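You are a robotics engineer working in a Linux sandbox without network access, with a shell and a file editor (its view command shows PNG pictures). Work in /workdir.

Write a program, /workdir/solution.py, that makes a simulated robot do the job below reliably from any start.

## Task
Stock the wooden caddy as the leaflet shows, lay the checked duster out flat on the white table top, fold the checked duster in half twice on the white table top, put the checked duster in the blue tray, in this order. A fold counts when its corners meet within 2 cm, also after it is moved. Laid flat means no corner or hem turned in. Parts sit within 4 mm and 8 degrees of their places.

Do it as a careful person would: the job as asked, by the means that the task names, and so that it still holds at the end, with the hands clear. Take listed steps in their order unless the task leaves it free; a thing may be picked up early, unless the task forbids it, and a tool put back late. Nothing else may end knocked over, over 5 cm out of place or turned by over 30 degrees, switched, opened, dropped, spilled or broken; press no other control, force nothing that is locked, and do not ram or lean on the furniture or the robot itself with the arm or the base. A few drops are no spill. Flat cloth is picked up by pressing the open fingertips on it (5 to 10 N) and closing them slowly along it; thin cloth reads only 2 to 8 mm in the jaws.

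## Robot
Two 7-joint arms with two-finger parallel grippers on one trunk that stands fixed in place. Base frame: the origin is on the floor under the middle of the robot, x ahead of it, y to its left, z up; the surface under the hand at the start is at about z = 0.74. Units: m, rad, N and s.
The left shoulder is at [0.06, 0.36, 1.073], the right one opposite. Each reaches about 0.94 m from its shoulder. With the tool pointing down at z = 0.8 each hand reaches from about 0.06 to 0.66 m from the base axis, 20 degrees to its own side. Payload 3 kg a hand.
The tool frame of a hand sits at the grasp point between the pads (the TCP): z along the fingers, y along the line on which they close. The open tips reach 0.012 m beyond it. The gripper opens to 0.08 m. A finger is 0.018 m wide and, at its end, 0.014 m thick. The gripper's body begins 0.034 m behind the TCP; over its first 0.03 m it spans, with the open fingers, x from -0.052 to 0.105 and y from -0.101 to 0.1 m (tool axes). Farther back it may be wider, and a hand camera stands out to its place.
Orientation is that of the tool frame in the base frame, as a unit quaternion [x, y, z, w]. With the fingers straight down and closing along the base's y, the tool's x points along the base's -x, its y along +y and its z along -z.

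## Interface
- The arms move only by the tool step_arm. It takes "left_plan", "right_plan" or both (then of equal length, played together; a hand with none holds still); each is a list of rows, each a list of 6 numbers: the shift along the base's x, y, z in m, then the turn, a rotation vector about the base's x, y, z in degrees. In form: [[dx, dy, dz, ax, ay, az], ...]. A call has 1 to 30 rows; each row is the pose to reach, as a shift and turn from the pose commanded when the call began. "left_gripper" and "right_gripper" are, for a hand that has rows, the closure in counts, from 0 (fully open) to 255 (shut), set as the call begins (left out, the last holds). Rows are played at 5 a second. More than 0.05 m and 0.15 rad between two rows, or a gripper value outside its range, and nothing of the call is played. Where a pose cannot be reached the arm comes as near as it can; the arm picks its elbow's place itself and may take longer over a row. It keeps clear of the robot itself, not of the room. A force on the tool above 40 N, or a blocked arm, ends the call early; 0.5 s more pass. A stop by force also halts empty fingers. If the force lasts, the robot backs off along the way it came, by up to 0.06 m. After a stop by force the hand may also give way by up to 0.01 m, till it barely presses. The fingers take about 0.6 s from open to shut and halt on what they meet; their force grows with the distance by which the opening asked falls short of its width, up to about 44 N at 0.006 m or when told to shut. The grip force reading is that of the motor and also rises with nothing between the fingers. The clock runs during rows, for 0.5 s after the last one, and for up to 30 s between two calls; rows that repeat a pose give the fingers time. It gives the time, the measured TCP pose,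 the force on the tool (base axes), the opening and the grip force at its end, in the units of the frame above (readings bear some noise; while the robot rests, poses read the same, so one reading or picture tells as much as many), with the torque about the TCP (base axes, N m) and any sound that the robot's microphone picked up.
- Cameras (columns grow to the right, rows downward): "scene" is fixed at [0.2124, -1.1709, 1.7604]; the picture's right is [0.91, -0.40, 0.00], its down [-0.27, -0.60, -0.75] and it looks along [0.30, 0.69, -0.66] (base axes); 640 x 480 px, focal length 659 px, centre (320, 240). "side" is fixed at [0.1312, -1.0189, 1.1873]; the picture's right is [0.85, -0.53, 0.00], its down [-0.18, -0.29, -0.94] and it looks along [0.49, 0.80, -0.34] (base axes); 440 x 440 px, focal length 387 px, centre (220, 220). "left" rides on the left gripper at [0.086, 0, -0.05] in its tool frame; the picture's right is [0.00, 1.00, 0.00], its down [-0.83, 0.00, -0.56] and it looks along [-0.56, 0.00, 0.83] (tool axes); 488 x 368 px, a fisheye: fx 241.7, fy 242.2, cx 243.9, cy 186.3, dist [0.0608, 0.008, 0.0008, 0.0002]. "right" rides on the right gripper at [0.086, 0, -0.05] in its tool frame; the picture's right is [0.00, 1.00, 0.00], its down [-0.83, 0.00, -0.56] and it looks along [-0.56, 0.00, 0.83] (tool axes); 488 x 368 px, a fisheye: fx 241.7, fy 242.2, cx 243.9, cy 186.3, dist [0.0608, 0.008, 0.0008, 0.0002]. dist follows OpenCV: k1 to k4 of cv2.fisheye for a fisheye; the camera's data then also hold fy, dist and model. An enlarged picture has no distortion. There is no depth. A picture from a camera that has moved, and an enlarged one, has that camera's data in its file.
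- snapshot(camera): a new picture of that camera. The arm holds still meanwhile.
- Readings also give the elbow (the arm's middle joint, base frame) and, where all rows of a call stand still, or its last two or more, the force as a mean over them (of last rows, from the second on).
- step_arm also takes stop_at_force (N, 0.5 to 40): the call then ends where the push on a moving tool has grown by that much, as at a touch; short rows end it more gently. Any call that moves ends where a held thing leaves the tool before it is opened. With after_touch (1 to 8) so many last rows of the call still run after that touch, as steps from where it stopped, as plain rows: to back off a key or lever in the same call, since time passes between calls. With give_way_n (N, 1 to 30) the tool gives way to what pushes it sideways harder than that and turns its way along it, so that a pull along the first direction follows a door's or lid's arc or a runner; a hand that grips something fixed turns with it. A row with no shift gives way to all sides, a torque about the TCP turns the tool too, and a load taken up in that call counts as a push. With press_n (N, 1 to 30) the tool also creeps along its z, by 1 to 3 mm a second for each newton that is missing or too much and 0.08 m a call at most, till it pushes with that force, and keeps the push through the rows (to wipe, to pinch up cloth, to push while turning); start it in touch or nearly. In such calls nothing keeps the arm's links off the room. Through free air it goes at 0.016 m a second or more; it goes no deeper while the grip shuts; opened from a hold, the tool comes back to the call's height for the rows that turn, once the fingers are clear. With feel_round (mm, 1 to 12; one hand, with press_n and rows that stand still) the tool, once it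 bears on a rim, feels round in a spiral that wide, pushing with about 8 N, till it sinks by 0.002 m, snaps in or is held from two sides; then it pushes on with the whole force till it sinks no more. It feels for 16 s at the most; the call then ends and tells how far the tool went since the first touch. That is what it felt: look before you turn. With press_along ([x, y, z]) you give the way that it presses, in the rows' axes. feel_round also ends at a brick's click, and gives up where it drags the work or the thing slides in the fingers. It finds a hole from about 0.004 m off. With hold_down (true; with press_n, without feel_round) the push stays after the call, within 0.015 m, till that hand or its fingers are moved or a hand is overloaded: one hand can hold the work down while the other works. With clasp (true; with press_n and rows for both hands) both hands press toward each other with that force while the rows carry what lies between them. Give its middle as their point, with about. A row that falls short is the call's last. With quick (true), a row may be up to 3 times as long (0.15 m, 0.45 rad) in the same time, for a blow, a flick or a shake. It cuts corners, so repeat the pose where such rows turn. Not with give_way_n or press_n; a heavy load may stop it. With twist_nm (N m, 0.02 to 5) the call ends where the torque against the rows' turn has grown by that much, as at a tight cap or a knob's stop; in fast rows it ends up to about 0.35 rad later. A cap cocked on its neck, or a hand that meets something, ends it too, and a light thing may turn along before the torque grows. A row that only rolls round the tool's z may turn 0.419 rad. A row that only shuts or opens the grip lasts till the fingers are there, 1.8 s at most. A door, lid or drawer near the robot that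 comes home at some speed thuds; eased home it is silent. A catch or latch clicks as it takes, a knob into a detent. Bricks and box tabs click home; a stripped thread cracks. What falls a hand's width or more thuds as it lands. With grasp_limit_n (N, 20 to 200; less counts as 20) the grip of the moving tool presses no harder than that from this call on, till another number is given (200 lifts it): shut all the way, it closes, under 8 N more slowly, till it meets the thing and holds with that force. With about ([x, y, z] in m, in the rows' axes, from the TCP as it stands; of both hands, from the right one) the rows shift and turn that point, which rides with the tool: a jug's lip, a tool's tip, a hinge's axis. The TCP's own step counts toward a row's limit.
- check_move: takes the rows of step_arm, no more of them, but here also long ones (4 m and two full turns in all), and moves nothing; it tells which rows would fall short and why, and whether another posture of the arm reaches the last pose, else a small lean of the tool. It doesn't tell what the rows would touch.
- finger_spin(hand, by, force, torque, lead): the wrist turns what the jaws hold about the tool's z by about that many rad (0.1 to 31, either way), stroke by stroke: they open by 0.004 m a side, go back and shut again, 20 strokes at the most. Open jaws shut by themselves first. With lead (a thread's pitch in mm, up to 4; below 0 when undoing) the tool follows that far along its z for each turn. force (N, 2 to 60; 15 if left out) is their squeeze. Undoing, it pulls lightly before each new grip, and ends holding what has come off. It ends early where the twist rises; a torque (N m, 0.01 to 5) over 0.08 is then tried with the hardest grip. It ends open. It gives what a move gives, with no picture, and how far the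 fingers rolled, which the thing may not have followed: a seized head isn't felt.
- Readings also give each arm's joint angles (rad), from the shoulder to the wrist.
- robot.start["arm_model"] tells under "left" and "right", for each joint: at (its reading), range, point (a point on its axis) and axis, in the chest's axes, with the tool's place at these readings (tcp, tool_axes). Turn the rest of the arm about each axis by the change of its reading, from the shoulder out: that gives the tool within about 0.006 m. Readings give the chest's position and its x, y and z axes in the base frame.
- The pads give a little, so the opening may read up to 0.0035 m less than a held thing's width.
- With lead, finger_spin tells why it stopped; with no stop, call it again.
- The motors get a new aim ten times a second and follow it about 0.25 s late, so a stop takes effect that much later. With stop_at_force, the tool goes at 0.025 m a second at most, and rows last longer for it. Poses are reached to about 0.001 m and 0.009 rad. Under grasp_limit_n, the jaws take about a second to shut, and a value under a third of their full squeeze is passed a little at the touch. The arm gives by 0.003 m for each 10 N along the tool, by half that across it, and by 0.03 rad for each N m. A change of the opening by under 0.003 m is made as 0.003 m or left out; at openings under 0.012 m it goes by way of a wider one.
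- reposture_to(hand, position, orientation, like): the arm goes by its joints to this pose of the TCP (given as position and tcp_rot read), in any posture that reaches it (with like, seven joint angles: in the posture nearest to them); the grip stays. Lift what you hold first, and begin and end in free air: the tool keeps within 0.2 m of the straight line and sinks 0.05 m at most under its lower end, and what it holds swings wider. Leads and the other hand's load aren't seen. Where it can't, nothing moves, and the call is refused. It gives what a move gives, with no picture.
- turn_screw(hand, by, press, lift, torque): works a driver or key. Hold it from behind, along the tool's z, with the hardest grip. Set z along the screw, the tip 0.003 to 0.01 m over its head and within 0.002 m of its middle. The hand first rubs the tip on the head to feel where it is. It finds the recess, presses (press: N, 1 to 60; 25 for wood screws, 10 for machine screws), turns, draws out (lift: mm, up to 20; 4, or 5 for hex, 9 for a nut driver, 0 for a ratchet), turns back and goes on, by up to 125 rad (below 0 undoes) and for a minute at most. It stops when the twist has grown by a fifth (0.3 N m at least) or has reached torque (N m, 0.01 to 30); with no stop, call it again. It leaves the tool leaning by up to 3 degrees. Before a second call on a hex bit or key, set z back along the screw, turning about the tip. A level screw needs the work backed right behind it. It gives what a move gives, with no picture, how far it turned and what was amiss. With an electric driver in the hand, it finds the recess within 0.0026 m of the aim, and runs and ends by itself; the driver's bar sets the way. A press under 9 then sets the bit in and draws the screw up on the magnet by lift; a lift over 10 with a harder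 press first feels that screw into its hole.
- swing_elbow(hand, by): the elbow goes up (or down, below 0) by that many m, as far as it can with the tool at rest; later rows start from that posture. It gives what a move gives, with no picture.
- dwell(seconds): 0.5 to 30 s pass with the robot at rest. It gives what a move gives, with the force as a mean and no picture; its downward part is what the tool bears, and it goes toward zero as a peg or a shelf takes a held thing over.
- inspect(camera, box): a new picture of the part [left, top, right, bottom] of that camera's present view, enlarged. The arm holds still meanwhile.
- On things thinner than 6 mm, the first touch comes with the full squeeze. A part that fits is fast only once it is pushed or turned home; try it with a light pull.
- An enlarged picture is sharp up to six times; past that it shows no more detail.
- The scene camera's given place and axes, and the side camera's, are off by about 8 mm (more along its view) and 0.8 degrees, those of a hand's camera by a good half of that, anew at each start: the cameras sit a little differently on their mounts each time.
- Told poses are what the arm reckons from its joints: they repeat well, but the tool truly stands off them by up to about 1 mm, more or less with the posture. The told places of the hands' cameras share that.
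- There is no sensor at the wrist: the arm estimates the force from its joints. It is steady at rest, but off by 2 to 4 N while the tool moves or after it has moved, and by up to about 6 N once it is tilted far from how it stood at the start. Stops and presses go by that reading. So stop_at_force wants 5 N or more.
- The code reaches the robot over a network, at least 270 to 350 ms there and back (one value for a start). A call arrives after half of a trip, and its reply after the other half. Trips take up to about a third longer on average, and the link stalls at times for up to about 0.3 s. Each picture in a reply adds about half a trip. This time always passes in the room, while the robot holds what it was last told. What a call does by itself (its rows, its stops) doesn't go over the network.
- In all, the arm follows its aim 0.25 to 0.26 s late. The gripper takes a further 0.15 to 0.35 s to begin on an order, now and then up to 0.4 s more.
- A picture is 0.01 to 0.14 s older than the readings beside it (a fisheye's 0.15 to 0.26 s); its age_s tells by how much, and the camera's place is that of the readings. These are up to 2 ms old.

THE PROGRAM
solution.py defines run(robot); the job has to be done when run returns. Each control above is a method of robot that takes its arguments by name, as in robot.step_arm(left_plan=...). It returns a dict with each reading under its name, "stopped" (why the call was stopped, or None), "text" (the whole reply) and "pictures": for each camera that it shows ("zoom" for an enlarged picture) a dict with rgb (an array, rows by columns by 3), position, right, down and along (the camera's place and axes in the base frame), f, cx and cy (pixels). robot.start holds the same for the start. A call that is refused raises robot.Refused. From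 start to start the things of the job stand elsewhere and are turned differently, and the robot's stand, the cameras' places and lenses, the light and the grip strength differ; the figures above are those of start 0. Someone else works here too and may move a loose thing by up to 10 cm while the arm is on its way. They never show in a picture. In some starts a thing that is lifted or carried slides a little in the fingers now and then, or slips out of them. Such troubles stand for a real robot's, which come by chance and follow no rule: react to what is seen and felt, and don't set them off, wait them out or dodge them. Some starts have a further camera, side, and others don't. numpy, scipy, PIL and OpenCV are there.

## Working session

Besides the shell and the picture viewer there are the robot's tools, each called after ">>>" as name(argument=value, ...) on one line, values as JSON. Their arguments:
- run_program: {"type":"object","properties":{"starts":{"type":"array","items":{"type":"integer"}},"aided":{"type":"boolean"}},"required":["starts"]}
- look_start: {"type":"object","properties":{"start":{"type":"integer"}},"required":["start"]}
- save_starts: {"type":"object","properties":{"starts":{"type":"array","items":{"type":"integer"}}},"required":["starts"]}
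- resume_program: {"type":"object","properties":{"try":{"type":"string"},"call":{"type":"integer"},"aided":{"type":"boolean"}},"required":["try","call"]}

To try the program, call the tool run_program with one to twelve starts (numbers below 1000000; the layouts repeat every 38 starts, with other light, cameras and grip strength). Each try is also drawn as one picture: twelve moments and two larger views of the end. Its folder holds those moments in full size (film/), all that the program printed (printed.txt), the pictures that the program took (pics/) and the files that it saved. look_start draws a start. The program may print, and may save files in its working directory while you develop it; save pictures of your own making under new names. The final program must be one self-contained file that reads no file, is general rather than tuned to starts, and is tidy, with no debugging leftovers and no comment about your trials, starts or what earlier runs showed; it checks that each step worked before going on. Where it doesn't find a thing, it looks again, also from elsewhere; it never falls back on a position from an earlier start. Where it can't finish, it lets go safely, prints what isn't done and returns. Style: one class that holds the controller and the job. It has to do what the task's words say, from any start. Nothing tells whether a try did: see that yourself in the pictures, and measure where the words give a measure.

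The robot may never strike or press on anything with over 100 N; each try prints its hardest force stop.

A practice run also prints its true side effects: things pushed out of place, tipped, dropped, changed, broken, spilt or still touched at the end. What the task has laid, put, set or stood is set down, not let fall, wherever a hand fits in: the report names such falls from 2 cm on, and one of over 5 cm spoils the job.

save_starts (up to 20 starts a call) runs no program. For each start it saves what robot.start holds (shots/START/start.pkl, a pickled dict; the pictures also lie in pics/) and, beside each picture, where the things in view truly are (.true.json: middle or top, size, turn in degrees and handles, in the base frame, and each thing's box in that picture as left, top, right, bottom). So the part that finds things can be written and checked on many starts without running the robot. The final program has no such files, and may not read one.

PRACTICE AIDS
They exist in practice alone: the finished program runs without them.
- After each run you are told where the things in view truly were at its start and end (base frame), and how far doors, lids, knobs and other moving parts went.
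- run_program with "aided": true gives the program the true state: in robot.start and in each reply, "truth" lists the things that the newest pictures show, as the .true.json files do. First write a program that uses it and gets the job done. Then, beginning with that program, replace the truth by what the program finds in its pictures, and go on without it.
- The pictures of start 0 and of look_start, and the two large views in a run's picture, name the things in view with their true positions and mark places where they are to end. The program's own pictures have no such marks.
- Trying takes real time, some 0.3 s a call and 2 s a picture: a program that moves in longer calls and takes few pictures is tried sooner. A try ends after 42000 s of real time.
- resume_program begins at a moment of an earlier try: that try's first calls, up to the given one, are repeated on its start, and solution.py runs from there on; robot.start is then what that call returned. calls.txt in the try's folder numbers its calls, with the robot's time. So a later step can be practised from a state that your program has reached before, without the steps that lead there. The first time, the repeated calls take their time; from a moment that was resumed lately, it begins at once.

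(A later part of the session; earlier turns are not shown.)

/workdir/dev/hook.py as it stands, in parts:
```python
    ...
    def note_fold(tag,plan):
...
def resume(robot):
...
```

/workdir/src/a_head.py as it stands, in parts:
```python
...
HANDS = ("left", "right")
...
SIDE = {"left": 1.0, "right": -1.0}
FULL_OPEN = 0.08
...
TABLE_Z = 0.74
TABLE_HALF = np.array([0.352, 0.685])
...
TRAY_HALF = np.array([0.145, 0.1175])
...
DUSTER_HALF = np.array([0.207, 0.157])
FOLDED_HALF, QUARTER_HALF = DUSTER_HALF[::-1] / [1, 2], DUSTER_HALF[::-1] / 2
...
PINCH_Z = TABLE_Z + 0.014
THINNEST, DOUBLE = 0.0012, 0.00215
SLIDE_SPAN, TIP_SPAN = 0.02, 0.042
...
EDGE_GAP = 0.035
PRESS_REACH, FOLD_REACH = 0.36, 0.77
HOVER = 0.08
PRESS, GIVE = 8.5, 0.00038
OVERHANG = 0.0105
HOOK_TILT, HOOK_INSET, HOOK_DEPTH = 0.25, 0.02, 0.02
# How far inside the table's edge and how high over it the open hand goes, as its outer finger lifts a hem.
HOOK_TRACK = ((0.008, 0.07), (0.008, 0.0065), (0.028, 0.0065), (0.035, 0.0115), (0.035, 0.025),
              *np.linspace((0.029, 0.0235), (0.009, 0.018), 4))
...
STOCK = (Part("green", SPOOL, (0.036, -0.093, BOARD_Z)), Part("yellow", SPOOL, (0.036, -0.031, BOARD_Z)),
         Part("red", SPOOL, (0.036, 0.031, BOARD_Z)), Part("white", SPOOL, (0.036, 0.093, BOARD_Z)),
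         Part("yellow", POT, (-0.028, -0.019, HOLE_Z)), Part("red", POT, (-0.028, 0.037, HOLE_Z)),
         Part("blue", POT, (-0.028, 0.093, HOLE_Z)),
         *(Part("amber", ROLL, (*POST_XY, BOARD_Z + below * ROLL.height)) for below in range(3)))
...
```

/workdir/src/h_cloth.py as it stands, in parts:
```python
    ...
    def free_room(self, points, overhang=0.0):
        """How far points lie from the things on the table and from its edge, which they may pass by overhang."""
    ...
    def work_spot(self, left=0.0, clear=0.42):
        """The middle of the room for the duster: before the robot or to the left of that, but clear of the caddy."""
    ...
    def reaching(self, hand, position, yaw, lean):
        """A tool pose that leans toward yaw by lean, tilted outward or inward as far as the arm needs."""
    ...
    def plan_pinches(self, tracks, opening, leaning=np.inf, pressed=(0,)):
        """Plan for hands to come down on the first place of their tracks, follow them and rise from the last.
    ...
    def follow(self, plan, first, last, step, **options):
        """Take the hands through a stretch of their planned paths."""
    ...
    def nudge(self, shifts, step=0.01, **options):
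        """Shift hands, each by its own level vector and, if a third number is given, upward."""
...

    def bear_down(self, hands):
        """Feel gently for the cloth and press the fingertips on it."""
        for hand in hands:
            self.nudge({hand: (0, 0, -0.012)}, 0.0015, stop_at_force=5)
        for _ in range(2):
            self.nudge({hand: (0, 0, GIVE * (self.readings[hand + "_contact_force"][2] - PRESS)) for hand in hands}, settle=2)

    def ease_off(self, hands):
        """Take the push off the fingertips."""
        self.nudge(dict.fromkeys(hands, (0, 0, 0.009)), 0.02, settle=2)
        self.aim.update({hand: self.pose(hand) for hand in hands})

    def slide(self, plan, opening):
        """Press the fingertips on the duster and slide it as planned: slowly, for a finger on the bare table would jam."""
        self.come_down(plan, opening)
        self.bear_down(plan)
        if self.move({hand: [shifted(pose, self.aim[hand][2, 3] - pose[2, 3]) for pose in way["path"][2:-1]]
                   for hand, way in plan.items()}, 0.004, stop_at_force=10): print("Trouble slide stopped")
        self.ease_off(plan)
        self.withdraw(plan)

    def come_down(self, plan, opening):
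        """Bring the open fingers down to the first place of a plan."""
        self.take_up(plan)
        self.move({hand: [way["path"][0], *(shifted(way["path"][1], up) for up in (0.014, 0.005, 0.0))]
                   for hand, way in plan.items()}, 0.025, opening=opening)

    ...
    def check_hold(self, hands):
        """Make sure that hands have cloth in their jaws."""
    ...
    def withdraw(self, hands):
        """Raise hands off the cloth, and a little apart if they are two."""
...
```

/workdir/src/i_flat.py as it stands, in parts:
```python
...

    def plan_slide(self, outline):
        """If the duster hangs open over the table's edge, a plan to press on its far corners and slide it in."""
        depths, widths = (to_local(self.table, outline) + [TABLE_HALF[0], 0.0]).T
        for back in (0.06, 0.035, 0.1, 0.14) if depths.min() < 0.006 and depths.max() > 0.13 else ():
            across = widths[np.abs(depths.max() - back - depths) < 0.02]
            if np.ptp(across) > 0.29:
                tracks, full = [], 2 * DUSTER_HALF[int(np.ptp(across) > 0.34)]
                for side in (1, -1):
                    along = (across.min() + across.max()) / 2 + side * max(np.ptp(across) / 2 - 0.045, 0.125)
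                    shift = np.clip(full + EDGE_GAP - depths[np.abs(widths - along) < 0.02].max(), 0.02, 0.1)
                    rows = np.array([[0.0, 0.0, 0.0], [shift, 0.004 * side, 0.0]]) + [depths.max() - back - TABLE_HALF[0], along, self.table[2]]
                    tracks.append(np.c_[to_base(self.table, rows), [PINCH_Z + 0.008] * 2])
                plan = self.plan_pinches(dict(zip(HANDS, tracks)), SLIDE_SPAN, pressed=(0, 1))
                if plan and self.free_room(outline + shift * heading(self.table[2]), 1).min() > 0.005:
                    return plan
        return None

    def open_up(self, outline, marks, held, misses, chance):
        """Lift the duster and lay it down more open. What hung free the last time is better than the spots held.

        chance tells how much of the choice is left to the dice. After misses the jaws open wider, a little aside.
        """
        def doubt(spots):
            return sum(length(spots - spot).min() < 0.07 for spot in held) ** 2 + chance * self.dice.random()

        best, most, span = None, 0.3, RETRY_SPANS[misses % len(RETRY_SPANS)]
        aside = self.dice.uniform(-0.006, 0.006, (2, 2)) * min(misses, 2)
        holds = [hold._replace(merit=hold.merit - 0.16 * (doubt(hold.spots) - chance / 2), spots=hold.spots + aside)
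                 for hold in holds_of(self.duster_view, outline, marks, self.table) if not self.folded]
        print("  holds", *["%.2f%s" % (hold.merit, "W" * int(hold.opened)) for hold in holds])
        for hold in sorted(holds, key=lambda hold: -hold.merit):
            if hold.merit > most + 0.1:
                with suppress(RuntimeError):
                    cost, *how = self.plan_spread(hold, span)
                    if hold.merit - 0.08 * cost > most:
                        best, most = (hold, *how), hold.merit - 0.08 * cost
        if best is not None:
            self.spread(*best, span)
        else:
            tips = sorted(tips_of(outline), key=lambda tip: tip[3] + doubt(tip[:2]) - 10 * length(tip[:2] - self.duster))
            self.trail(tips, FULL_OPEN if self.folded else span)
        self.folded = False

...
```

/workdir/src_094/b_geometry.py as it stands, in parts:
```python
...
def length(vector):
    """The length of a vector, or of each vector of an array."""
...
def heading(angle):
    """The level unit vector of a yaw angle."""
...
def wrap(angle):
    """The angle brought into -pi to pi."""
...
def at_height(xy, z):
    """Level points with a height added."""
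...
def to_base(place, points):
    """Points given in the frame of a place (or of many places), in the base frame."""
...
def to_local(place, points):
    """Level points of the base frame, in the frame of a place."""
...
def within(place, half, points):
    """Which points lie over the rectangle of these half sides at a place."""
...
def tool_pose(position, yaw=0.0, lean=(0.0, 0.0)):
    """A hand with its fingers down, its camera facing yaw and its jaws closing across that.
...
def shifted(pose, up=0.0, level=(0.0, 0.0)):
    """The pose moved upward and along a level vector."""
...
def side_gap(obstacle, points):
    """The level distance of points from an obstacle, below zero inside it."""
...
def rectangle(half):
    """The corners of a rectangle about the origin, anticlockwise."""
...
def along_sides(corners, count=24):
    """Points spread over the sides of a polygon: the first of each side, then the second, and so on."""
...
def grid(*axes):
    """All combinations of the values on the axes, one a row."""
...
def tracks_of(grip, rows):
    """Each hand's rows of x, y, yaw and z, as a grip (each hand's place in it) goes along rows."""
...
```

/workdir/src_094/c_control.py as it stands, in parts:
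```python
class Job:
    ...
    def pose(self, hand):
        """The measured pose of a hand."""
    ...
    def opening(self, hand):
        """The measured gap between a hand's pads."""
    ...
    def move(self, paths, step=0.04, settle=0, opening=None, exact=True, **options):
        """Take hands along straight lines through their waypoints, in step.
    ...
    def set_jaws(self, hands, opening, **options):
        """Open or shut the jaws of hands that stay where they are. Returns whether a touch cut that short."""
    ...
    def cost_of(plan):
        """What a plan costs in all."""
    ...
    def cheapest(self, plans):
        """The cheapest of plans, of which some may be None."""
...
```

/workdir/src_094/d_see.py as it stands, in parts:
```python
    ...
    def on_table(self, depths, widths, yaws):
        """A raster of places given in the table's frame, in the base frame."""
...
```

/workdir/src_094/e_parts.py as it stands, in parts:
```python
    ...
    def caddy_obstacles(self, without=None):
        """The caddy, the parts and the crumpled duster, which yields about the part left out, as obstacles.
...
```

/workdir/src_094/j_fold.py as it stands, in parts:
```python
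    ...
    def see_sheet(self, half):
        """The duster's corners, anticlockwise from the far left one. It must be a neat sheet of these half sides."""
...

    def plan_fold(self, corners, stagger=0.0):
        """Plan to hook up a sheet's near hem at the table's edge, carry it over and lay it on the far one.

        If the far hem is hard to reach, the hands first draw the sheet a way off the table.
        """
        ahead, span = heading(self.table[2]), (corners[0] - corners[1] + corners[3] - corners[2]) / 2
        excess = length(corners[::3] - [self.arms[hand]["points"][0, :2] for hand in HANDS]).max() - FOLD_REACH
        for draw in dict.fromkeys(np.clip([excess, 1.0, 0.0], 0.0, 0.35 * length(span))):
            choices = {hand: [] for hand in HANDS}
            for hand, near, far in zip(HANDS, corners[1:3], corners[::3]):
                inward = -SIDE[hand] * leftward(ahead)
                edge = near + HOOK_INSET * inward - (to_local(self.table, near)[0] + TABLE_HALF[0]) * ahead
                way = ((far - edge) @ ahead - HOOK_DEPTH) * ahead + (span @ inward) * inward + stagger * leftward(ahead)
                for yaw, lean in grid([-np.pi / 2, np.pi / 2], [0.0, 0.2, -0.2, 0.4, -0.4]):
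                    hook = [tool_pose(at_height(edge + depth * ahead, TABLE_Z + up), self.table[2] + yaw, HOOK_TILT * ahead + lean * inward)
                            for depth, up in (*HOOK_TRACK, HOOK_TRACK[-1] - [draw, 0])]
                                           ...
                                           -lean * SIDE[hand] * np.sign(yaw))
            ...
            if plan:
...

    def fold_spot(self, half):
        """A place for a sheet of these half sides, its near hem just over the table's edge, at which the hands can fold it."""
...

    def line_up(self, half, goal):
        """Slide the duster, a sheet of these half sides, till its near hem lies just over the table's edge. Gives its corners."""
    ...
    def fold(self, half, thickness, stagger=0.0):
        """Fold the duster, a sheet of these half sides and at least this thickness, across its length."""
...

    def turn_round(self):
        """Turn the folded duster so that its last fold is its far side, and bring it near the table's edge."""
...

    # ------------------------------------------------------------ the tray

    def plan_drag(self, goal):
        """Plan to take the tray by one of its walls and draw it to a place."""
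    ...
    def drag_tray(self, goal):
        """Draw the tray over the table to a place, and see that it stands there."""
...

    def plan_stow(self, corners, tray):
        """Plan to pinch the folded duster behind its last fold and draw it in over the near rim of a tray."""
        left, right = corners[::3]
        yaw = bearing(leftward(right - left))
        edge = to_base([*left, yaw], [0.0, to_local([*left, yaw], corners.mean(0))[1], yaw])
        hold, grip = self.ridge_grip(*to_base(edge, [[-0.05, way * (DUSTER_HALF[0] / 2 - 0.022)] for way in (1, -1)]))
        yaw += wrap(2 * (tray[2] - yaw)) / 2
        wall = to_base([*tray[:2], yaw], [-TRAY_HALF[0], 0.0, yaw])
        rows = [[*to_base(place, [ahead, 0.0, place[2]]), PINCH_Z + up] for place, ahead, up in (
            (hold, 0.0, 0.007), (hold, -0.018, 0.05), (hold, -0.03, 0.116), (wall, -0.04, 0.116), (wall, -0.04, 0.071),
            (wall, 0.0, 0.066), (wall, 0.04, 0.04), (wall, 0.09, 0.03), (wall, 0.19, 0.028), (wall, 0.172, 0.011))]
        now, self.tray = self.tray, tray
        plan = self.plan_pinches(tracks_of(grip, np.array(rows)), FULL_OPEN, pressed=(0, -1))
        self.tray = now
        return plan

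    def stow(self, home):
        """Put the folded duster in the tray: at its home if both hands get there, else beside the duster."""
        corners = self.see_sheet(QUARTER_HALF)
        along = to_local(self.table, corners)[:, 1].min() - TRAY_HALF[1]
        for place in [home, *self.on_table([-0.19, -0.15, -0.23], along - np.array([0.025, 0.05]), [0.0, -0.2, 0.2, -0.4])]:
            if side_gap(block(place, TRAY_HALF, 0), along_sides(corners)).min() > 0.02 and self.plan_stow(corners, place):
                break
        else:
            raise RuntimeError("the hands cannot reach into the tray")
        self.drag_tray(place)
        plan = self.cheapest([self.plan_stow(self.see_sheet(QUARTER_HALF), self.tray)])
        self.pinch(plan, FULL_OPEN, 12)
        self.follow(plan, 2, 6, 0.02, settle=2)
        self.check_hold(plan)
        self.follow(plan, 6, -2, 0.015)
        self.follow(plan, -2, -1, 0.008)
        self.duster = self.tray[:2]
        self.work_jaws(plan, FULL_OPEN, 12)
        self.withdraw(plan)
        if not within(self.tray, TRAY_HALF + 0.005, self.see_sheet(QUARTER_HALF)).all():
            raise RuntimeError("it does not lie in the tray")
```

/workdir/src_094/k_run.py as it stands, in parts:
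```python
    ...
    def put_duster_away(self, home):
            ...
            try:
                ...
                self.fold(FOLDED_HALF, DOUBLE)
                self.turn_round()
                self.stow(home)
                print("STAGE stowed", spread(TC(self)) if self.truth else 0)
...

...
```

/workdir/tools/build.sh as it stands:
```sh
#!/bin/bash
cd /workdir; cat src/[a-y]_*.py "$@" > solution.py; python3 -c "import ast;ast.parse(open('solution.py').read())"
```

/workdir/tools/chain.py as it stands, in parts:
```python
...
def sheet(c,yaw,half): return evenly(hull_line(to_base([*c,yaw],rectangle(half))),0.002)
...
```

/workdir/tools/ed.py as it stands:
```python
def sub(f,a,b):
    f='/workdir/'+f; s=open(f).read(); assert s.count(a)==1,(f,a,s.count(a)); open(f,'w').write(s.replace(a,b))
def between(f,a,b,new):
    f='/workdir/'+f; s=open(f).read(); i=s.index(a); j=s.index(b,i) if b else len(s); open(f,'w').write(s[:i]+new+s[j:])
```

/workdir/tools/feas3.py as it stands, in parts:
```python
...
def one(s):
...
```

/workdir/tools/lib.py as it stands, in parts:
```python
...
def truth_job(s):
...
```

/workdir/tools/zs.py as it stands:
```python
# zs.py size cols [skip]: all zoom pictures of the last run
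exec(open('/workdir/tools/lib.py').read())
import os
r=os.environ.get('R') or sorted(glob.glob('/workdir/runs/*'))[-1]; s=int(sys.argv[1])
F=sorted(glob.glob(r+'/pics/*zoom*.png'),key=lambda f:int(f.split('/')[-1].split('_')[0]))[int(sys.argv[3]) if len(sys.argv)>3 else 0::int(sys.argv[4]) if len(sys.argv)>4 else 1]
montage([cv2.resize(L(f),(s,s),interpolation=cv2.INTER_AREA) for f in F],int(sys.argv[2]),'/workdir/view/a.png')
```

```bash
cd /workdir && python3 - <<'EOF'
exec(open('tools/ed.py').read())
between('src/h_cloth.py','    def bear_down','    def ease_off','''    def bear_down(self, hands):
        """Feel gently for the cloth and press the fingertips on it. Returns whether all hands found it.

        Fingers that slide on the bare table jam, so those that meet it keep just off it.
        """
        bare = []
        for hand in hands:
            self.nudge({hand: (0, 0, -0.012)}, 0.0015, stop_at_force=5)
            *slopes, height = np.abs(self.pose(hand)[2])
            bare += [hand] * int(height - np.dot(slopes, [0.009, self.opening(hand) / 2, 0.012]) < TABLE_Z + 0.0007)
        for _ in range(2):
            self.nudge({hand: (0, 0, 0.0008 if hand in bare else GIVE * (self.readings[hand + "_contact_force"][2] - PRESS))
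                        for hand in hands}, settle=2)
        if bare: print("Trouble bare", bare)
        return not bare

''')
between('src/h_cloth.py','    def slide','    def come_down','''    def slide(self, plan, opening):
        """Press the fingertips on the duster and slide it slowly as planned, or as far as it goes easily."""
        self.come_down(plan, opening)
        if self.bear_down(plan):
            if self.move({hand: [shifted(pose, self.aim[hand][2, 3] - pose[2, 3]) for pose in way["path"][2:-1]]
                       for hand, way in plan.items()}, 0.005, stop_at_force=10): print("Trouble slide stopped")
        self.ease_off(plan)
        self.withdraw(plan)

''')
between('src/i_flat.py','    def plan_slide','    def open_up','''    def plan_slide(self, outline):
        """If the duster hangs open over the table's edge, a plan to press on its far corners and slide it in."""
        depths, widths = (to_local(self.table, outline) + [TABLE_HALF[0], 0.0]).T
        across = widths[depths > 0.6 * depths.max()]
        if depths.min() > 0.006 or depths.max() < 0.13 or np.ptp(across) < 0.29:
            return None
        for back in (0.06, 0.04, 0.1, 0.14):
            tracks, full = {}, 2 * DUSTER_HALF[int(np.ptp(across) > 0.36)]
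            for hand, side in SIDE.items():
                along = (across.min() + across.max()) / 2 + side * max(np.ptp(across) / 2 - 0.05, 0.115)
                depth = depths[np.abs(widths - along) < 0.01].max()
                shift = np.clip(full + EDGE_GAP - depth, 0.02, 0.13)
                rows = np.array([[0.0, 0.0, 0.0], [shift, 0.003 * side, 0.0]]) + [depth - back - TABLE_HALF[0], along, self.table[2]]
                tracks[hand] = np.c_[to_base(self.table, rows), [PINCH_Z + 0.008] * 2]
            inset = min(length(outline - track[0, :2]).min() for track in tracks.values())
            plan = inset > 0.025 and self.plan_pinches(tracks, SLIDE_SPAN, pressed=(0, 1))
            if plan and self.free_room(outline + shift * heading(self.table[2]), 1).min() > 0.005:
                return plan
        return None

''')
between('src/j_fold.py','    def plan_fold','    def fold_spot','''    def hook_places(self, corners):
        """The places on the table's edge at which the two hands take the near side of a sheet."""
        return self.on_table([-TABLE_HALF[0]], to_local(self.table, corners[1:3])[:, 1] + [-HOOK_INSET, HOOK_INSET], [0.0])

    def plan_hook(self, corners, tracks, draw=0.0, rise=0.0):
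        """Plan to hook up the near side of a sheet, higher by rise if it is thick, draw it out and follow tracks."""
        choices = {hand: [] for hand in HANDS}
        for hand, place in zip(HANDS, self.hook_places(corners)):
            for yaw, lean in grid([-np.pi / 2, np.pi / 2], [0.0, 0.2, -0.2, 0.4, -0.4]):
                slant = HOOK_TILT * heading(place[2]) + lean * heading(place[2] + yaw)
                hook = [tool_pose(at_height(to_base(place, [depth, 0.0]), TABLE_Z + rise + up), place[2] + yaw, slant)
                        for depth, up in (*HOOK_TRACK, HOOK_TRACK[-1] - [draw, 0])]
                carry = [self.reaching(hand, row[[0, 1, 3]], row[2] + yaw, lean) for row in tracks[hand]]
                choices[hand].append((2 * abs(lean), hook + carry))
        return self.plan(choices, FULL_OPEN, 0.0, swings=(0.0, -0.5, 0.5, -1.0, 1.0, -1.4, 1.4))

    def plan_fold(self, corners, stagger=0.0):
        """Plan to hook up a sheet's near hem at the table's edge, carry it over and lay it on the far one.

        If the far hem is hard to reach, the hands first draw the sheet a way off the table.
        """
        along, aside = (to_local(self.table, corners[::3]) - to_local(self.table, corners[1:3])).mean(0)
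        excess = length(corners[::3] - [self.arms[hand]["points"][0, :2] for hand in HANDS]).max() - FOLD_REACH
        for draw in dict.fromkeys(np.clip([excess, 1.0, 0.0], 0.0, 0.35 * along)):
            tracks = {}
            for hand, place, far in zip(HANDS, self.hook_places(corners), corners[::3]):
                way = np.array([to_local(place, far)[0] - HOOK_DEPTH, aside + stagger])
                tracks[hand] = np.array([[*to_base(place, share * way + [more - draw, 0.0]), place[2], PINCH_Z + up] for share, more, up in (
                    (0, 0.04, 0.035), (0.5, 0.0, 0.5 * way[0] + 0.003), (1, -0.03, 0.04), (1, 0.0, 0.01), (1, 0.035, 0.011), (1, 0.035, HOVER))])
            plan = self.plan_hook(corners, tracks, draw)
            if plan:
                self.draw = draw
                return plan
        return None

''')
between('src/j_fold.py','    def turn_round','    # ------------------------------------------------------------ the tray','')
between('src/j_fold.py','    def plan_stow',None,'''    def plan_stow(self, corners, tray):
        """Plan to hook up the folded duster by its last fold, carry it hanging and trail it out in a tray."""
        places, yaw = self.hook_places(corners), self.table[2]
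        start, end = places.mean(0), [*tray[:2], yaw + wrap(2 * (tray[2] - yaw)) / 2]
        rows = [[*to_base(place, [ahead, 0.0, place[2]]), PINCH_Z + up] for place, ahead, up in (
            (start, 0.03, 0.04), (start, 0.09, 0.12), (start, 0.11, 0.19), (end, 0.11, 0.19), (end, 0.11, 0.155),
            (end, 0.0, 0.045), (end, -0.055, 0.02), (end, -0.075, 0.02), (end, -0.075, HOVER))]
        grip = {hand: np.r_[to_local(start, place), 0.0] for hand, place in zip(HANDS, places)}
        now, self.tray = self.tray, tray
        plan = self.plan_hook(corners, tracks_of(grip, np.array(rows)), rise=STOW_RISE)
        self.tray = now
        return plan

    def stow_spots(self):
        """Places side by side for the folded duster and the tray, at which the hands can put the one in the other."""
        middle = to_local(self.table, self.work_spot(0.12, 0.28))[1]
        for along in middle + np.array(sorted(np.arange(-0.18, 0.2, 0.03), key=abs)):
            place = self.on_table([QUARTER_HALF[0] - STOW_OVER - TABLE_HALF[0]], [along], [0.0])[0]
            corners = to_base(place, rectangle(QUARTER_HALF))
            for tray in self.on_table([TRAY_HALF[0] + 0.01 - TABLE_HALF[0]], [along - 0.25], [0.0, -0.15]):
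                if min(side_gap(thing, along_sides(corners)).min() for thing in self.caddy_obstacles(None)) > 0.02 and self.plan_stow(corners, tray):
                    return place, tray
        raise RuntimeError("the hands cannot reach into the tray")

    def stow(self):
        """Draw the tray up beside the folded duster and put that in."""
        goal, tray = self.stow_spots()
        self.line_up(QUARTER_HALF, goal)
        self.drag_tray(tray)
        print("READY")
        for farther in (0.0, 0.002, 0.004):
            corners = self.line_up(QUARTER_HALF, to_base(goal, [-farther, 0.0, goal[2]]))
            plan = self.cheapest([self.plan_stow(corners, self.tray)])
            if self.hook(plan, DOUBLE):
                break
        else:
            raise RuntimeError("its hem could not be taken")
        self.follow(plan, 10, 13, 0.012)
        self.note_fold("hang", plan)
        self.follow(plan, 13, 14, 0.02, settle=5)
        self.check_hold(plan)
        self.follow(plan, 14, -2, 0.012)
        self.note_fold("over", plan)
        self.duster = self.tray[:2]
        self.set_jaws(plan, 0.06)
        self.follow(plan, -2, -1, 0.01)
        self.withdraw(plan)
        if not within(self.tray, TRAY_HALF + 0.005, self.see_sheet(QUARTER_HALF)).all():
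            raise RuntimeError("it does not lie in the tray")
''')
sub('src/a_head.py','OVERHANG = 0.0105','OVERHANG = 0.0105\nSTOW_OVER, STOW_RISE = 0.014, 0.005')
sub('src/k_run.py','''                self.turn_round()
                self.stow(home)''','''                self.stow()''')
EOF
cat dev/g1.py dev/g0.py; cat tools/feas3.py; sed -n 39,53p src/b_geometry.py; sed -n 199,202p src/d_see.py; grep -n "QUARTER_HALF =" src/*
```

```text
FOLD_REACH=0.64
def run(robot):
    job=resume(robot); job.loose=[p for p in job.loose if p.spot[1]<0.25]
    try:
        job.fold(DUSTER_HALF,-0.003); globals()['FOLD_REACH']=0.62; job.fold(FOLDED_HALF); job.turn_round(); job.stow(job.home); job.drag_tray(job.home); job.see_sheet(QUARTER_HALF)
    except Exception: traceback.print_exc(file=sys.stdout)
def quad(job,half=(0.157,0.1035)):
    C=corners_of(job.see_duster(),np.array(half)); L=to_local(job.table,C); return np.roll(C,-np.argmin(L[:,0]-L[:,1]),0)   # near left, near right, far right, far left
def peek(job,F,tag,hands=HANDS,box=(154,140,334,320)):
    for h in hands: job.order('inspect',camera=h,box=list(box))
    D=TC(job); X=np.c_[to_local(F,D),D[:,2]-TABLE_Z]*1000
    print('  P',tag,np.round(X).astype(int).tolist(),'max %.0f'%(1000*spread(D)),*['%s %s w%.1f'%(h[0],np.round(np.r_[to_local(F,job.pose(h)[:3,3]),job.pose(h)[2,3]-PINCH_Z]*1000),job.opening(h)*1000) for h in HANDS])
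def carry_fold(job,C,d=0.031,span=0.048,ins=(0.014,0.03),press=8,lean=0.0,apex=0.85):
    # frame F: origin at the near right corner, x toward the near left corner
    L=length(C[0]-C[1]); W=length(C[1]-C[2]); F=np.array([*C[1],bearing(C[0]-C[1])]); plans=[]
    prof=np.array([(d,0.007),(d+0.005,0.02),(L/2-0.02,apex*(L/2-d)),(L-0.13,0.07),(L-0.08,0.02)])
    T=[np.c_[to_base(F,np.c_[prof[:,0],[-v]*len(prof)]),[F[2]+np.pi/2]*len(prof),PINCH_Z+prof[:,1]] for v in (ins[0],W-ins[1])]
    plan=job.cheapest([job.plan_pinches(dict(zip(HANDS,T[::w])),span) for w in (1,-1)])
    job.come_down(plan,span); peek(job,F,'down'); job.bear_down(plan,press,0.0); job.ease_off(plan,press); peek(job,F,'pinched')
    job.follow(plan,2,4,0.015); peek(job,F,'apex')
    job.follow(plan,4,6,0.015); peek(job,F,'over')
    return plan,F
def lip(j,depth,along,z,tilt,flip,w):
    P=tool_pose([0,0,0],j.table[2]+flip*np.pi/2,tilt*heading(j.table[2])); up=P[:3,1]*np.sign(P[:2,1]@heading(j.table[2]))
    return rigid(P[:3,:3],at_height(to_base(j.table,[depth-TABLE_HALF[0],along]),TABLE_Z+z)-0.012*P[:3,2]+w/2*up)
def EDGE(job): return np.array([*to_base(job.table,[-TABLE_HALF[0],0]),job.table[2]])
def swivel(job,C,along,over=0.02,press=8,turn=1):
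    c=C.mean(0); yaw=bearing(C[3]+C[2]-C[1]-C[0]); L=length(C[0]+C[3]-C[1]-C[2])/2
    goal=to_base(EDGE(job),[L/2-over,along]); t=np.linspace(0,1,9)[:,None]
    rows=np.c_[c+(goal-c)*t+0.055*abs(turn)*np.sin(np.pi*t)**0.6*heading(job.table[2]),yaw+(job.table[2]+turn*np.pi/2-yaw)*t,[PINCH_Z+0.008]*9]
    plan=job.plan_pinches(tracks_of({h:np.array([0,SIDE[h]*(L/2-0.05),np.pi/2]) for h in HANDS},rows),0.08,pressed=range(9))
    job.come_down(plan,0.08); push={"press_n": press, "press_along": [0, 0, -1]}; job.nudge(dict.fromkeys(plan,(0,0)),settle=4,**push)
    job.move({h:[shifted(p,job.aim[h][2,3]-p[2,3]) for p in w['path'][2:-1]] for h,w in plan.items()},0.012,**push)
    job.ease_off(plan,press); job.withdraw(plan)
def hem_fold(job,C,tilt=0.55,w=0.06,ins=(0.014,0.022),back=-0.3,held=0.02,L=0.314,zend=0.012):
    E=EDGE(job); X=to_local(E,C); P={}
    for h,near,far,i in (('left',X[0],X[3],-ins[1]),('right',X[1],X[2],ins[0])):
        a,b,D=near[1]+i,far[1]+i,far[0]-held
        rows=[(-0.035,a,0.05,tilt,w),(-0.035,a,-0.024,tilt,w),(-0.004,a,-0.024,tilt,w),(-0.004,a,0.002,tilt,w),(-0.003,a,0.002,tilt,0),
              (0.012,a,0.025,tilt,0),(D/2,(a+b)/2,0.42*D,0,0),(D-0.03,b,0.04,back,0),(D,b,zend,back,0)]
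        P[h]=[(0,[lip(job,*r[:4],f,r[4]) for r in rows]) for f in (1,-1)]
    plan=job.cheapest([job.plan(P,w,0.003)]); print({h:p['index'] for h,p in plan.items()},X)
    job.take_up(plan); job.follow(plan,0,3,0.012,opening=w); peek(job,E,'under'); job.follow(plan,3,4,0.008); peek(job,E,'hooked')
    for s in np.linspace(0,1,5)[1:]:
        job.move({h:[rigid(p['path'][3][:3,:3],(1-s)*p['path'][3][:3,3]+s*p['path'][4][:3,3])] for h,p in plan.items()},0.004,opening=w*(1-s),grasp_limit_n=200)
    peek(job,E,'shut'); job.follow(plan,5,7,0.015); peek(job,E,'apex'); job.follow(plan,7,9,0.012); peek(job,E,'over')
    job.set_jaws(plan,0.02); peek(job,E,'open'); job.nudge(dict.fromkeys(plan,(*(0.02*heading(E[2])),0.006))); job.withdraw(plan); peek(job,E,'free')
def edge_fold(job,C,tilt=0.6,w=0.07,span=0.048,inset=0.03,air=0.5,held=0.016,along=-0.1,off=0.0):
    E=EDGE(job); X=to_local(E,C); M=(X[0]+X[1])/2+[0,off]; O=(X[2]+X[3])/2; way=unit(M-O); O=O+inset*way; gapw=O[0]+0.001
    hold=to_base(E,[(O[0]+0.0)/2,(M[1]+O[1])/2,E[2]+np.pi/2]); end=to_base(E,[0.157+EDGE_GAP,along,E[2]]); hang=0.157
    rows=job.lay_track(hold,end,hang,'in',(hang,0.012,0.012)); P={'left':[],'right':[]}
    for f in (1,-1):
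        pre=[lip(job,d,M[1],z,tilt,f,o) for d,z,o in ((-0.035,0.06,w),(-0.035,-0.022,w),(-0.008,-0.022,w),(-0.003,0.002,w),(-0.002,0.002,0))]
        first=lip(job,0,M[1],0,air,f,0); rel=np.linalg.inv(upright(at_height(hold,PINCH_Z-0.002),hold[2]))@first
        P['left'].append((0,pre+[upright(r[[0,1,3]],r[2])@rel for r in rows]))
        first=tool_pose(at_height(to_base(E,O),PINCH_Z),E[2]+(f<0)*np.pi); rel=np.linalg.inv(upright(at_height(hold,PINCH_Z),hold[2]))@first
        P['right'].append((0,[shifted(first,u) for u in (0.08,0.03,0.03,0.03,0.007)]+[upright(r[[0,1,3]],r[2])@rel for r in rows]))
    plan=job.cheapest([job.plan(P,w,0.003)]); print({h:p['index'] for h,p in plan.items()},X.tolist()); Lp={'left':plan['left']}; p=plan['left']['path']
    job.take_up(plan); job.follow(plan,0,2,0.02,opening=w); job.follow(plan,2,3,0.01); peek(job,E,'under',['left']); job.follow(plan,3,4,0.008); peek(job,E,'hooked',['left'])
    for s in np.linspace(0,1,5)[1:]:
        job.move({'left':[rigid(p[3][:3,:3],(1-s)*p[3][:3,3]+s*p[4][:3,3])]},0.004,opening=w*(1-s),grasp_limit_n=200)
    peek(job,E,'shut',['left'])
    job.follow({'right':plan['right']},4,5,0.012,opening=span); job.bear_down(['right'],8,0.0); job.ease_off(['right'],8); peek(job,E,'pinched')
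    job.follow(plan,5,9,0.02,settle=4); peek(job,E,'hang'); shot(job,0.18)
    job.follow(plan,9,None,0.015); peek(job,E,'laid')
    job.set_jaws(plan,0.024); peek(job,E,'open')
    job.nudge({'left':(*(0.02*leftward(heading(E[2]))),0.02),'right':(0,0,0.006)}); job.nudge({'left':(0,0,0.01),'right':0.05*heading(E[2])}); job.withdraw(plan); peek(job,E,'free',['left'])
def lip2(j,depth,along,z,tilt,flip,w,lean):
    P=tool_pose([0,0,0],j.table[2]+flip*np.pi/2,to_base([0,0,j.table[2]],[tilt,lean])); up=P[:3,1]*np.sign(P[:2,1]@heading(j.table[2]))
    return rigid(P[:3,:3],at_height(to_base(j.table,[depth-TABLE_HALF[0],along]),TABLE_Z+z)-0.012*P[:3,2]+w/2*up)
def hem_take(job,C,tilt=0.25,w=0.08,low=-0.014,ins=(0.016,0.016),held=0.016):
    E=EDGE(job); X=to_local(E,C); P={}
    for h,near,far,i in (('left',X[0],X[3],-ins[1]),('right',X[1],X[2],ins[0])):
        a,b,D=near[1]+i,far[1]+i,far[0]-held; t=min(tilt,0.3)
        rows=[(-0.03,a,0.05,tilt,w),(-0.03,a,low,tilt,w),(-0.008,a,low,tilt,w),(-0.002,a,low+0.005,tilt,w),(-0.002,a,0.002,tilt,w),(0.01,a,0.003,t,w),(0.01,a,0.004,t,0),
              (0.025,a,0.035,t,0),(D/2,(a+b)/2,0.42*D,0,0),(D-0.03,b,0.04,0,0),(D,b,0.012,0,0)]
        P[h]=[(ln,[lip2(job,*r[:4],f,r[4],-SIDE[h]*ln) for r in rows]) for f in (1,-1) for ln in (0,0.2,0.4)]
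    plan=job.cheapest([job.plan(P,w,0.0,swings=(0,-.5,.5,-1,1,-1.4,1.4))]); print({h:(p['index'],p['posture']) for h,p in plan.items()},X.round(3).tolist())
    job.take_up(plan); job.follow(plan,0,2,0.015,opening=w); job.follow(plan,2,3,0.008); peek(job,E,'under'); job.follow(plan,3,5,0.004); peek(job,E,'hooked'); job.follow(plan,5,6,0.004); peek(job,E,'pushed')
    for s in np.linspace(0,1,6)[1:]:
        job.move({h:[rigid(p['path'][5][:3,:3],(1-s)*p['path'][5][:3,3]+s*p['path'][6][:3,3])] for h,p in plan.items()},0.004,opening=w*(1-s),grasp_limit_n=200)
    job.follow(plan,7,8,0.01); peek(job,E,'lifted'); return plan
from lib import *
import sys
class Done(Exception): pass
def one(s):
    j=truth_job(s); j.loose=[]; j.seated=list(STOCK); home=j.tray; j.tray=j.on_table([-0.15],[-0.54],[0.0])[0]; out=['%2d'%s]
    E=np.array([*to_base(j.table,[-TABLE_HALF[0],0]),j.table[2]]); loc=lambda p:np.round(to_local(E,p),2)
    try:
        g=j.fold_spot(FOLDED_HALF); P=[np.array([*to_base(g,[0.0785-j.draw,0]),g[2]+0.01])]
        j.see_sheet=lambda h:to_base([*P[0][:2],j.table[2]],rectangle(h))
        def shove(a,b,h):
            p=j.cheapest([j.plan_shove(a,b,h)]); out.extend([*p,'%.1f'%j.cost_of(p),loc(a),loc(b)]); P[0]=b; j.duster=b[:2]
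        j.shove=shove; j.turn_round()
        def drag(place):
            out.extend(['home' if place is home else (loc(place),round(place[2]-E[2],1)),'%.1f'%j.cost_of(j.plan_stow(j.see_sheet(QUARTER_HALF),place)),*j.plan_drag(place)]); raise Done
        j.drag_tray=drag; j.stow(home)
    except Done: pass
    except RuntimeError as e: out+=[str(e)]
    print(*out,flush=True)
for s in map(int,sys.argv[1:]): one(s)
def to_base(place, points):
    """Points given in the frame of a place (or of many places), in the base frame."""
    place, points = np.asarray(place, float), np.asarray(points, float)
    ahead = heading(place[..., 2])
    xy = place[..., :2] + points[..., :1] * ahead + points[..., 1:2] * leftward(ahead)
    return xy if points.shape[-1] == 2 else at_height(xy, points[..., 2])


def to_local(place, points):
    """Level points of the base frame, in the frame of a place."""
    place = np.asarray(place, float)
    offset, ahead = np.asarray(points)[..., :2] - place[..., :2], heading(place[..., 2])
    return np.stack([(offset * ahead).sum(-1), (offset * leftward(ahead)).sum(-1)], -1)


    def on_table(self, depths, widths, yaws):
        """A raster of places given in the table's frame, in the base frame."""
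        return to_base(self.table, grid(depths, widths, yaws)) + [0, 0, self.table[2]]

src/a_head.py:46:FOLDED_HALF, QUARTER_HALF = DUSTER_HALF[::-1] / [1, 2], DUSTER_HALF[::-1] / 2
```

```bash
cd /workdir && cat > tools/feas3.py <<'EOF'
from lib import *
import sys
def one(s):
    j=truth_job(s); j.loose=[]; j.seated=list(STOCK); home=j.tray; j.tray=j.on_table([-0.15],[-0.54],[0.0])[0]; out=['%2d'%s]
    E=np.array([*to_base(j.table,[-TABLE_HALF[0],0]),j.table[2]]); loc=lambda p:np.round(to_local(E,p),2)
    try:
        a,b=j.stow_spots(); j.duster=a[:2]; out+=[a[:2].round(2),loc(a)[1],round(b[2]-a[2],2),'%.1f'%j.cost_of(j.plan_stow(to_base(a,rectangle(QUARTER_HALF)),b)),*j.plan_drag(b)]
    except RuntimeError as e: out+=[str(e)]
    print(*out,flush=True)
for s in map(int,sys.argv[1:]): one(s)
EOF
cd tools; (OMP_NUM_THREADS=1 python3 feas3.py $(seq 0 2 37) > /tmp/f3a.txt 2>&1 &); (OMP_NUM_THREADS=1 python3 feas3.py $(seq 1 2 37) > /tmp/f3b.txt 2>&1 &); cd ..
cat > dev/g1.py <<'EOF'
def run(robot):
    job=resume(robot); job.loose=[p for p in job.loose if p.spot[1]<0.25]; job.draw=0
    try:
        job.fold(FOLDED_HALF,DOUBLE); job.stow()
    except Exception: traceback.print_exc(file=sys.stdout)
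EOF
tools/build.sh dev/hook.py dev/states.py dev/g1.py
cat > tools/lg.sh <<'EOF'
#!/bin/bash
for r in "$@"; do echo "== $r"; grep "^  P\|drift\|overhangs\|Trouble\|STAGE\|limit\|Error\|READY\|^X" $r/log.txt | sed 's/, / /g; s/\. / /g; s/  */ /g' | uniq -c | sed 's/^ *1 //' | cut -c1-180; done
EOF
chmod +x tools/lg.sh
```

```text
(no output)
```

>>> resume_program(try="082_start148", call=161, aided=true)

```text
start 148: the program ran to its end; ended at 579 s after 94 calls; force stops 0; side effects: none; picture: runs/097_start148/film.png
truly, at the start (base frame, m): wooden caddy middle [0.583, 0.498, 0.78], turned -84.0 degrees; white sleeving spool middle [0.422, 0.678, 0.762], turned 2.0 degrees; red sleeving spool middle [0.338, 0.408, 0.762], turned 130.0 degrees; yellow sleeving spool middle [0.523, 0.294, 0.762], turned 134.0 degrees; green sleeving spool middle [0.435, 0.422, 0.762], turned 30.0 degrees; blue terminal pot middle [0.426, 0.219, 0.764], turned 130.0 degrees; red terminal pot middle [0.356, 0.329, 0.764], turned -94.0 degrees; yellow terminal pot middle [0.346, 0.612, 0.764], turned -7.0 degrees; amber tape roll middle [0.302, 0.492, 0.749], turned 161.0 degrees; amber tape roll middle [0.388, 0.544, 0.749], turned -90.0 degrees; amber tape roll middle [0.619, 0.704, 0.749], turned -160.0 degrees; checked duster middle [0.631, 0.011, 0.766], its own corners [[0.51, 0.058, 0.741], [0.594, 0.01, 0.741], [0.739, -0.057, 0.741], [0.566, -0.049, 0.743]], 21% lying open; white table top top [0.691, 0.121, 0.74], turned -77.0 degrees; tray top [0.722, -0.334, 0.744], turned -72.0 degrees
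truly, at the end (base frame, m): wooden caddy middle [0.583, 0.498, 0.78], turned -84.0 degrees; white sleeving spool middle [0.422, 0.678, 0.762], turned 2.0 degrees; red sleeving spool middle [0.338, 0.408, 0.762], turned 130.0 degrees; yellow sleeving spool middle [0.523, 0.294, 0.762], turned 134.0 degrees; green sleeving spool middle [0.435, 0.422, 0.762], turned 30.0 degrees; blue terminal pot middle [0.426, 0.219, 0.764], turned 130.0 degrees; red terminal pot middle [0.356, 0.329, 0.764], turned -94.0 degrees; yellow terminal pot middle [0.346, 0.612, 0.764], turned -7.0 degrees; amber tape roll middle [0.302, 0.492, 0.749], turned 161.0 degrees; amber tape roll middle [0.388, 0.544, 0.749], turned -90.0 degrees; amber tape roll middle [0.619, 0.704, 0.749], turned -160.0 degrees; checked duster middle [0.551, -0.171, 0.748], its own corners [[0.65, -0.245, 0.746], [0.651, -0.249, 0.75], [0.633, -0.262, 0.76], [0.644, -0.242, 0.745]], 27% lying open; white table top top [0.691, 0.121, 0.74], turned -77.0 degrees; tray top [0.555, -0.165, 0.744], turned -77.0 degrees; blue tray middle [0.555, -0.165, 0.757], turned -77.0 degrees
```

```bash
cd /workdir && tools/lg.sh runs/097*; python3 tools/stages.py "runs/097*"; sort -n /tmp/f3?.txt | paste - - | cut -c1-150
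```

```text
== runs/097_start148
 overhangs [-262.2836 -51.5944]
 overhangs [8.4336 9.8304]
 P start [[-11 2 -3] [-7 1 2] [302 -1 1] [307 -2 1]] l [ 8 188 56.] w80.0 r [ 8 19 56.] w79.6 draw 0
 P shut [[8 -1 15] [9 0 18] [302 -1 1] [308 -2 1]] l [ 9 188 4.] w2.6 r [ 9 20 4.] w2.8 draw 0
 drift [-1.9016 -1.2348] -0.005 1.8660607
 P apex [[144 -4 159] [144 -3 162] [302 -1 1] [308 -2 1]] l [146 187 150.] w2.5 r [145 17 148.] w2.8 draw 0
 P over [[285 -4 27] [286 -5 26] [304 -2 1] [309 -3 2]] l [291 184 11.] w2.6 r [287 15 10.] w3.2 draw 0
 overhangs [-159.5157 -150.2154]
 overhangs [11.4771 10.9903]
READY
 overhangs [11.3148 11.1834]
 P start [[144 5 1] [150 2 2] [139 -3 16] [145 -4 6]] l [ 8 184 62.] w80.0 r [ 8 12 61.] w40.0 draw 0
 P shut [[138 1 1] [144 -1 2] [122 -14 16] [140 -7 6]] l [ 9 184 10.] w3.8 r [ 9 12 11.] w5.2 draw 0
 P hang [[99 6 50] [104 1 49] [131 -12 81] [121 -3 55]] l [110 184 190.] w3.7 r [110 12 190.] w3.9 draw 0
 P over [[224 -247 5] [230 -251 6] [209 -264 20] [230 -255 10]] l [ 99 -68 20.] w3.7 r [ 104 -240 20.] w3.9 draw 0
097_start148 01:H 5 5 | 02:H 4 7 | 03:Q [8 12 18 6] z[2 6 16 1] =18 | 04:Q [9 12 18 6] z[2 6 16 1] =18 | 06:Q [6 24 27 7] z[6 10 20 5] =27
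 0 [ 0.43 -0.07] 0.04 0.0 1.1 right	 1 [0.46 0.  ] 0.08 0.0 0.7 right
 2 [0.49 0.11] 0.05 0.0 0.8 right	 3 [ 0.51 -0.  ] 0.09 0.0 0.7 right
 4 [ 0.48 -0.01] 0.08 0.0 0.9 right	 5 [0.41 0.04] 0.08 0.0 1.2 right
 6 [0.47 0.02] 0.13 0.0 0.7 right	 7 [ 0.42 -0.04] 0.09 0.0 1.7 right
 8 [0.55 0.11] 0.14 0.0 0.7 right	 9 [0.46 0.14] 0.08 0.0 0.8 right
10 [ 0.5  -0.15] 0.19 0.0 1.2 right	11 [ 0.5  -0.01] 0.12 0.0 0.6 right
12 [ 0.45 -0.01] 0.06 0.0 0.8 right	13 [0.44 0.06] 0.04 0.0 1.3 right
14 [0.44 0.01] 0.14 0.0 0.7 right	15 [0.51 0.01] 0.04 0.0 0.6 right
16 [0.42 0.02] 0.14 0.0 0.7 right	17 [0.45 0.02] 0.07 0.0 1.1 right
18 [ 0.38 -0.02] -0.03 0.0 1.0 right	19 [ 0.47 -0.03] -0.01 0.0 1.4 right
20 [0.38 0.07] 0.11 0.0 1.2 right	21 [0.46 0.06] 0.07 0.0 0.6 right
22 [0.49 0.05] 0.12 0.0 0.7 right	23 [ 0.36 -0.09] 0.03 0.0 0.7 right
24 [0.4  0.02] 0.14 0.0 0.6 right	25 [0.47 0.07] 0.17 0.0 0.8 right
26 [0.42 0.14] -0.08 0.0 1.2 right	27 [0.45 0.1 ] -0.1 0.0 1.2 right
28 [ 0.52 -0.03] 0.06 0.0 0.6 right	29 [ 0.38 -0.13] 0.02 0.0 2.1 right
30 [ 0.43 -0.04] 0.13 0.0 0.8 right	31 [ 0.37 -0.1 ] 0.01 0.0 0.7 right
32 [0.45 0.11] 0.13 0.0 1.3 right	33 [ 0.54 -0.06] 0.01 0.0 1.0 right
34 [0.41 0.06] 0.0 0.0 1.2 right	35 [0.47 0.02] 0.02 0.0 1.2 right
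36 [0.39 0.06] -0.06 0.0 1.3 right	37 [ 0.49 -0.12] 0.01 0.0 1.2 right
```

```bash
cd /workdir && python3 tools/zs.py 330 4 2
```

```text
(no output)
```

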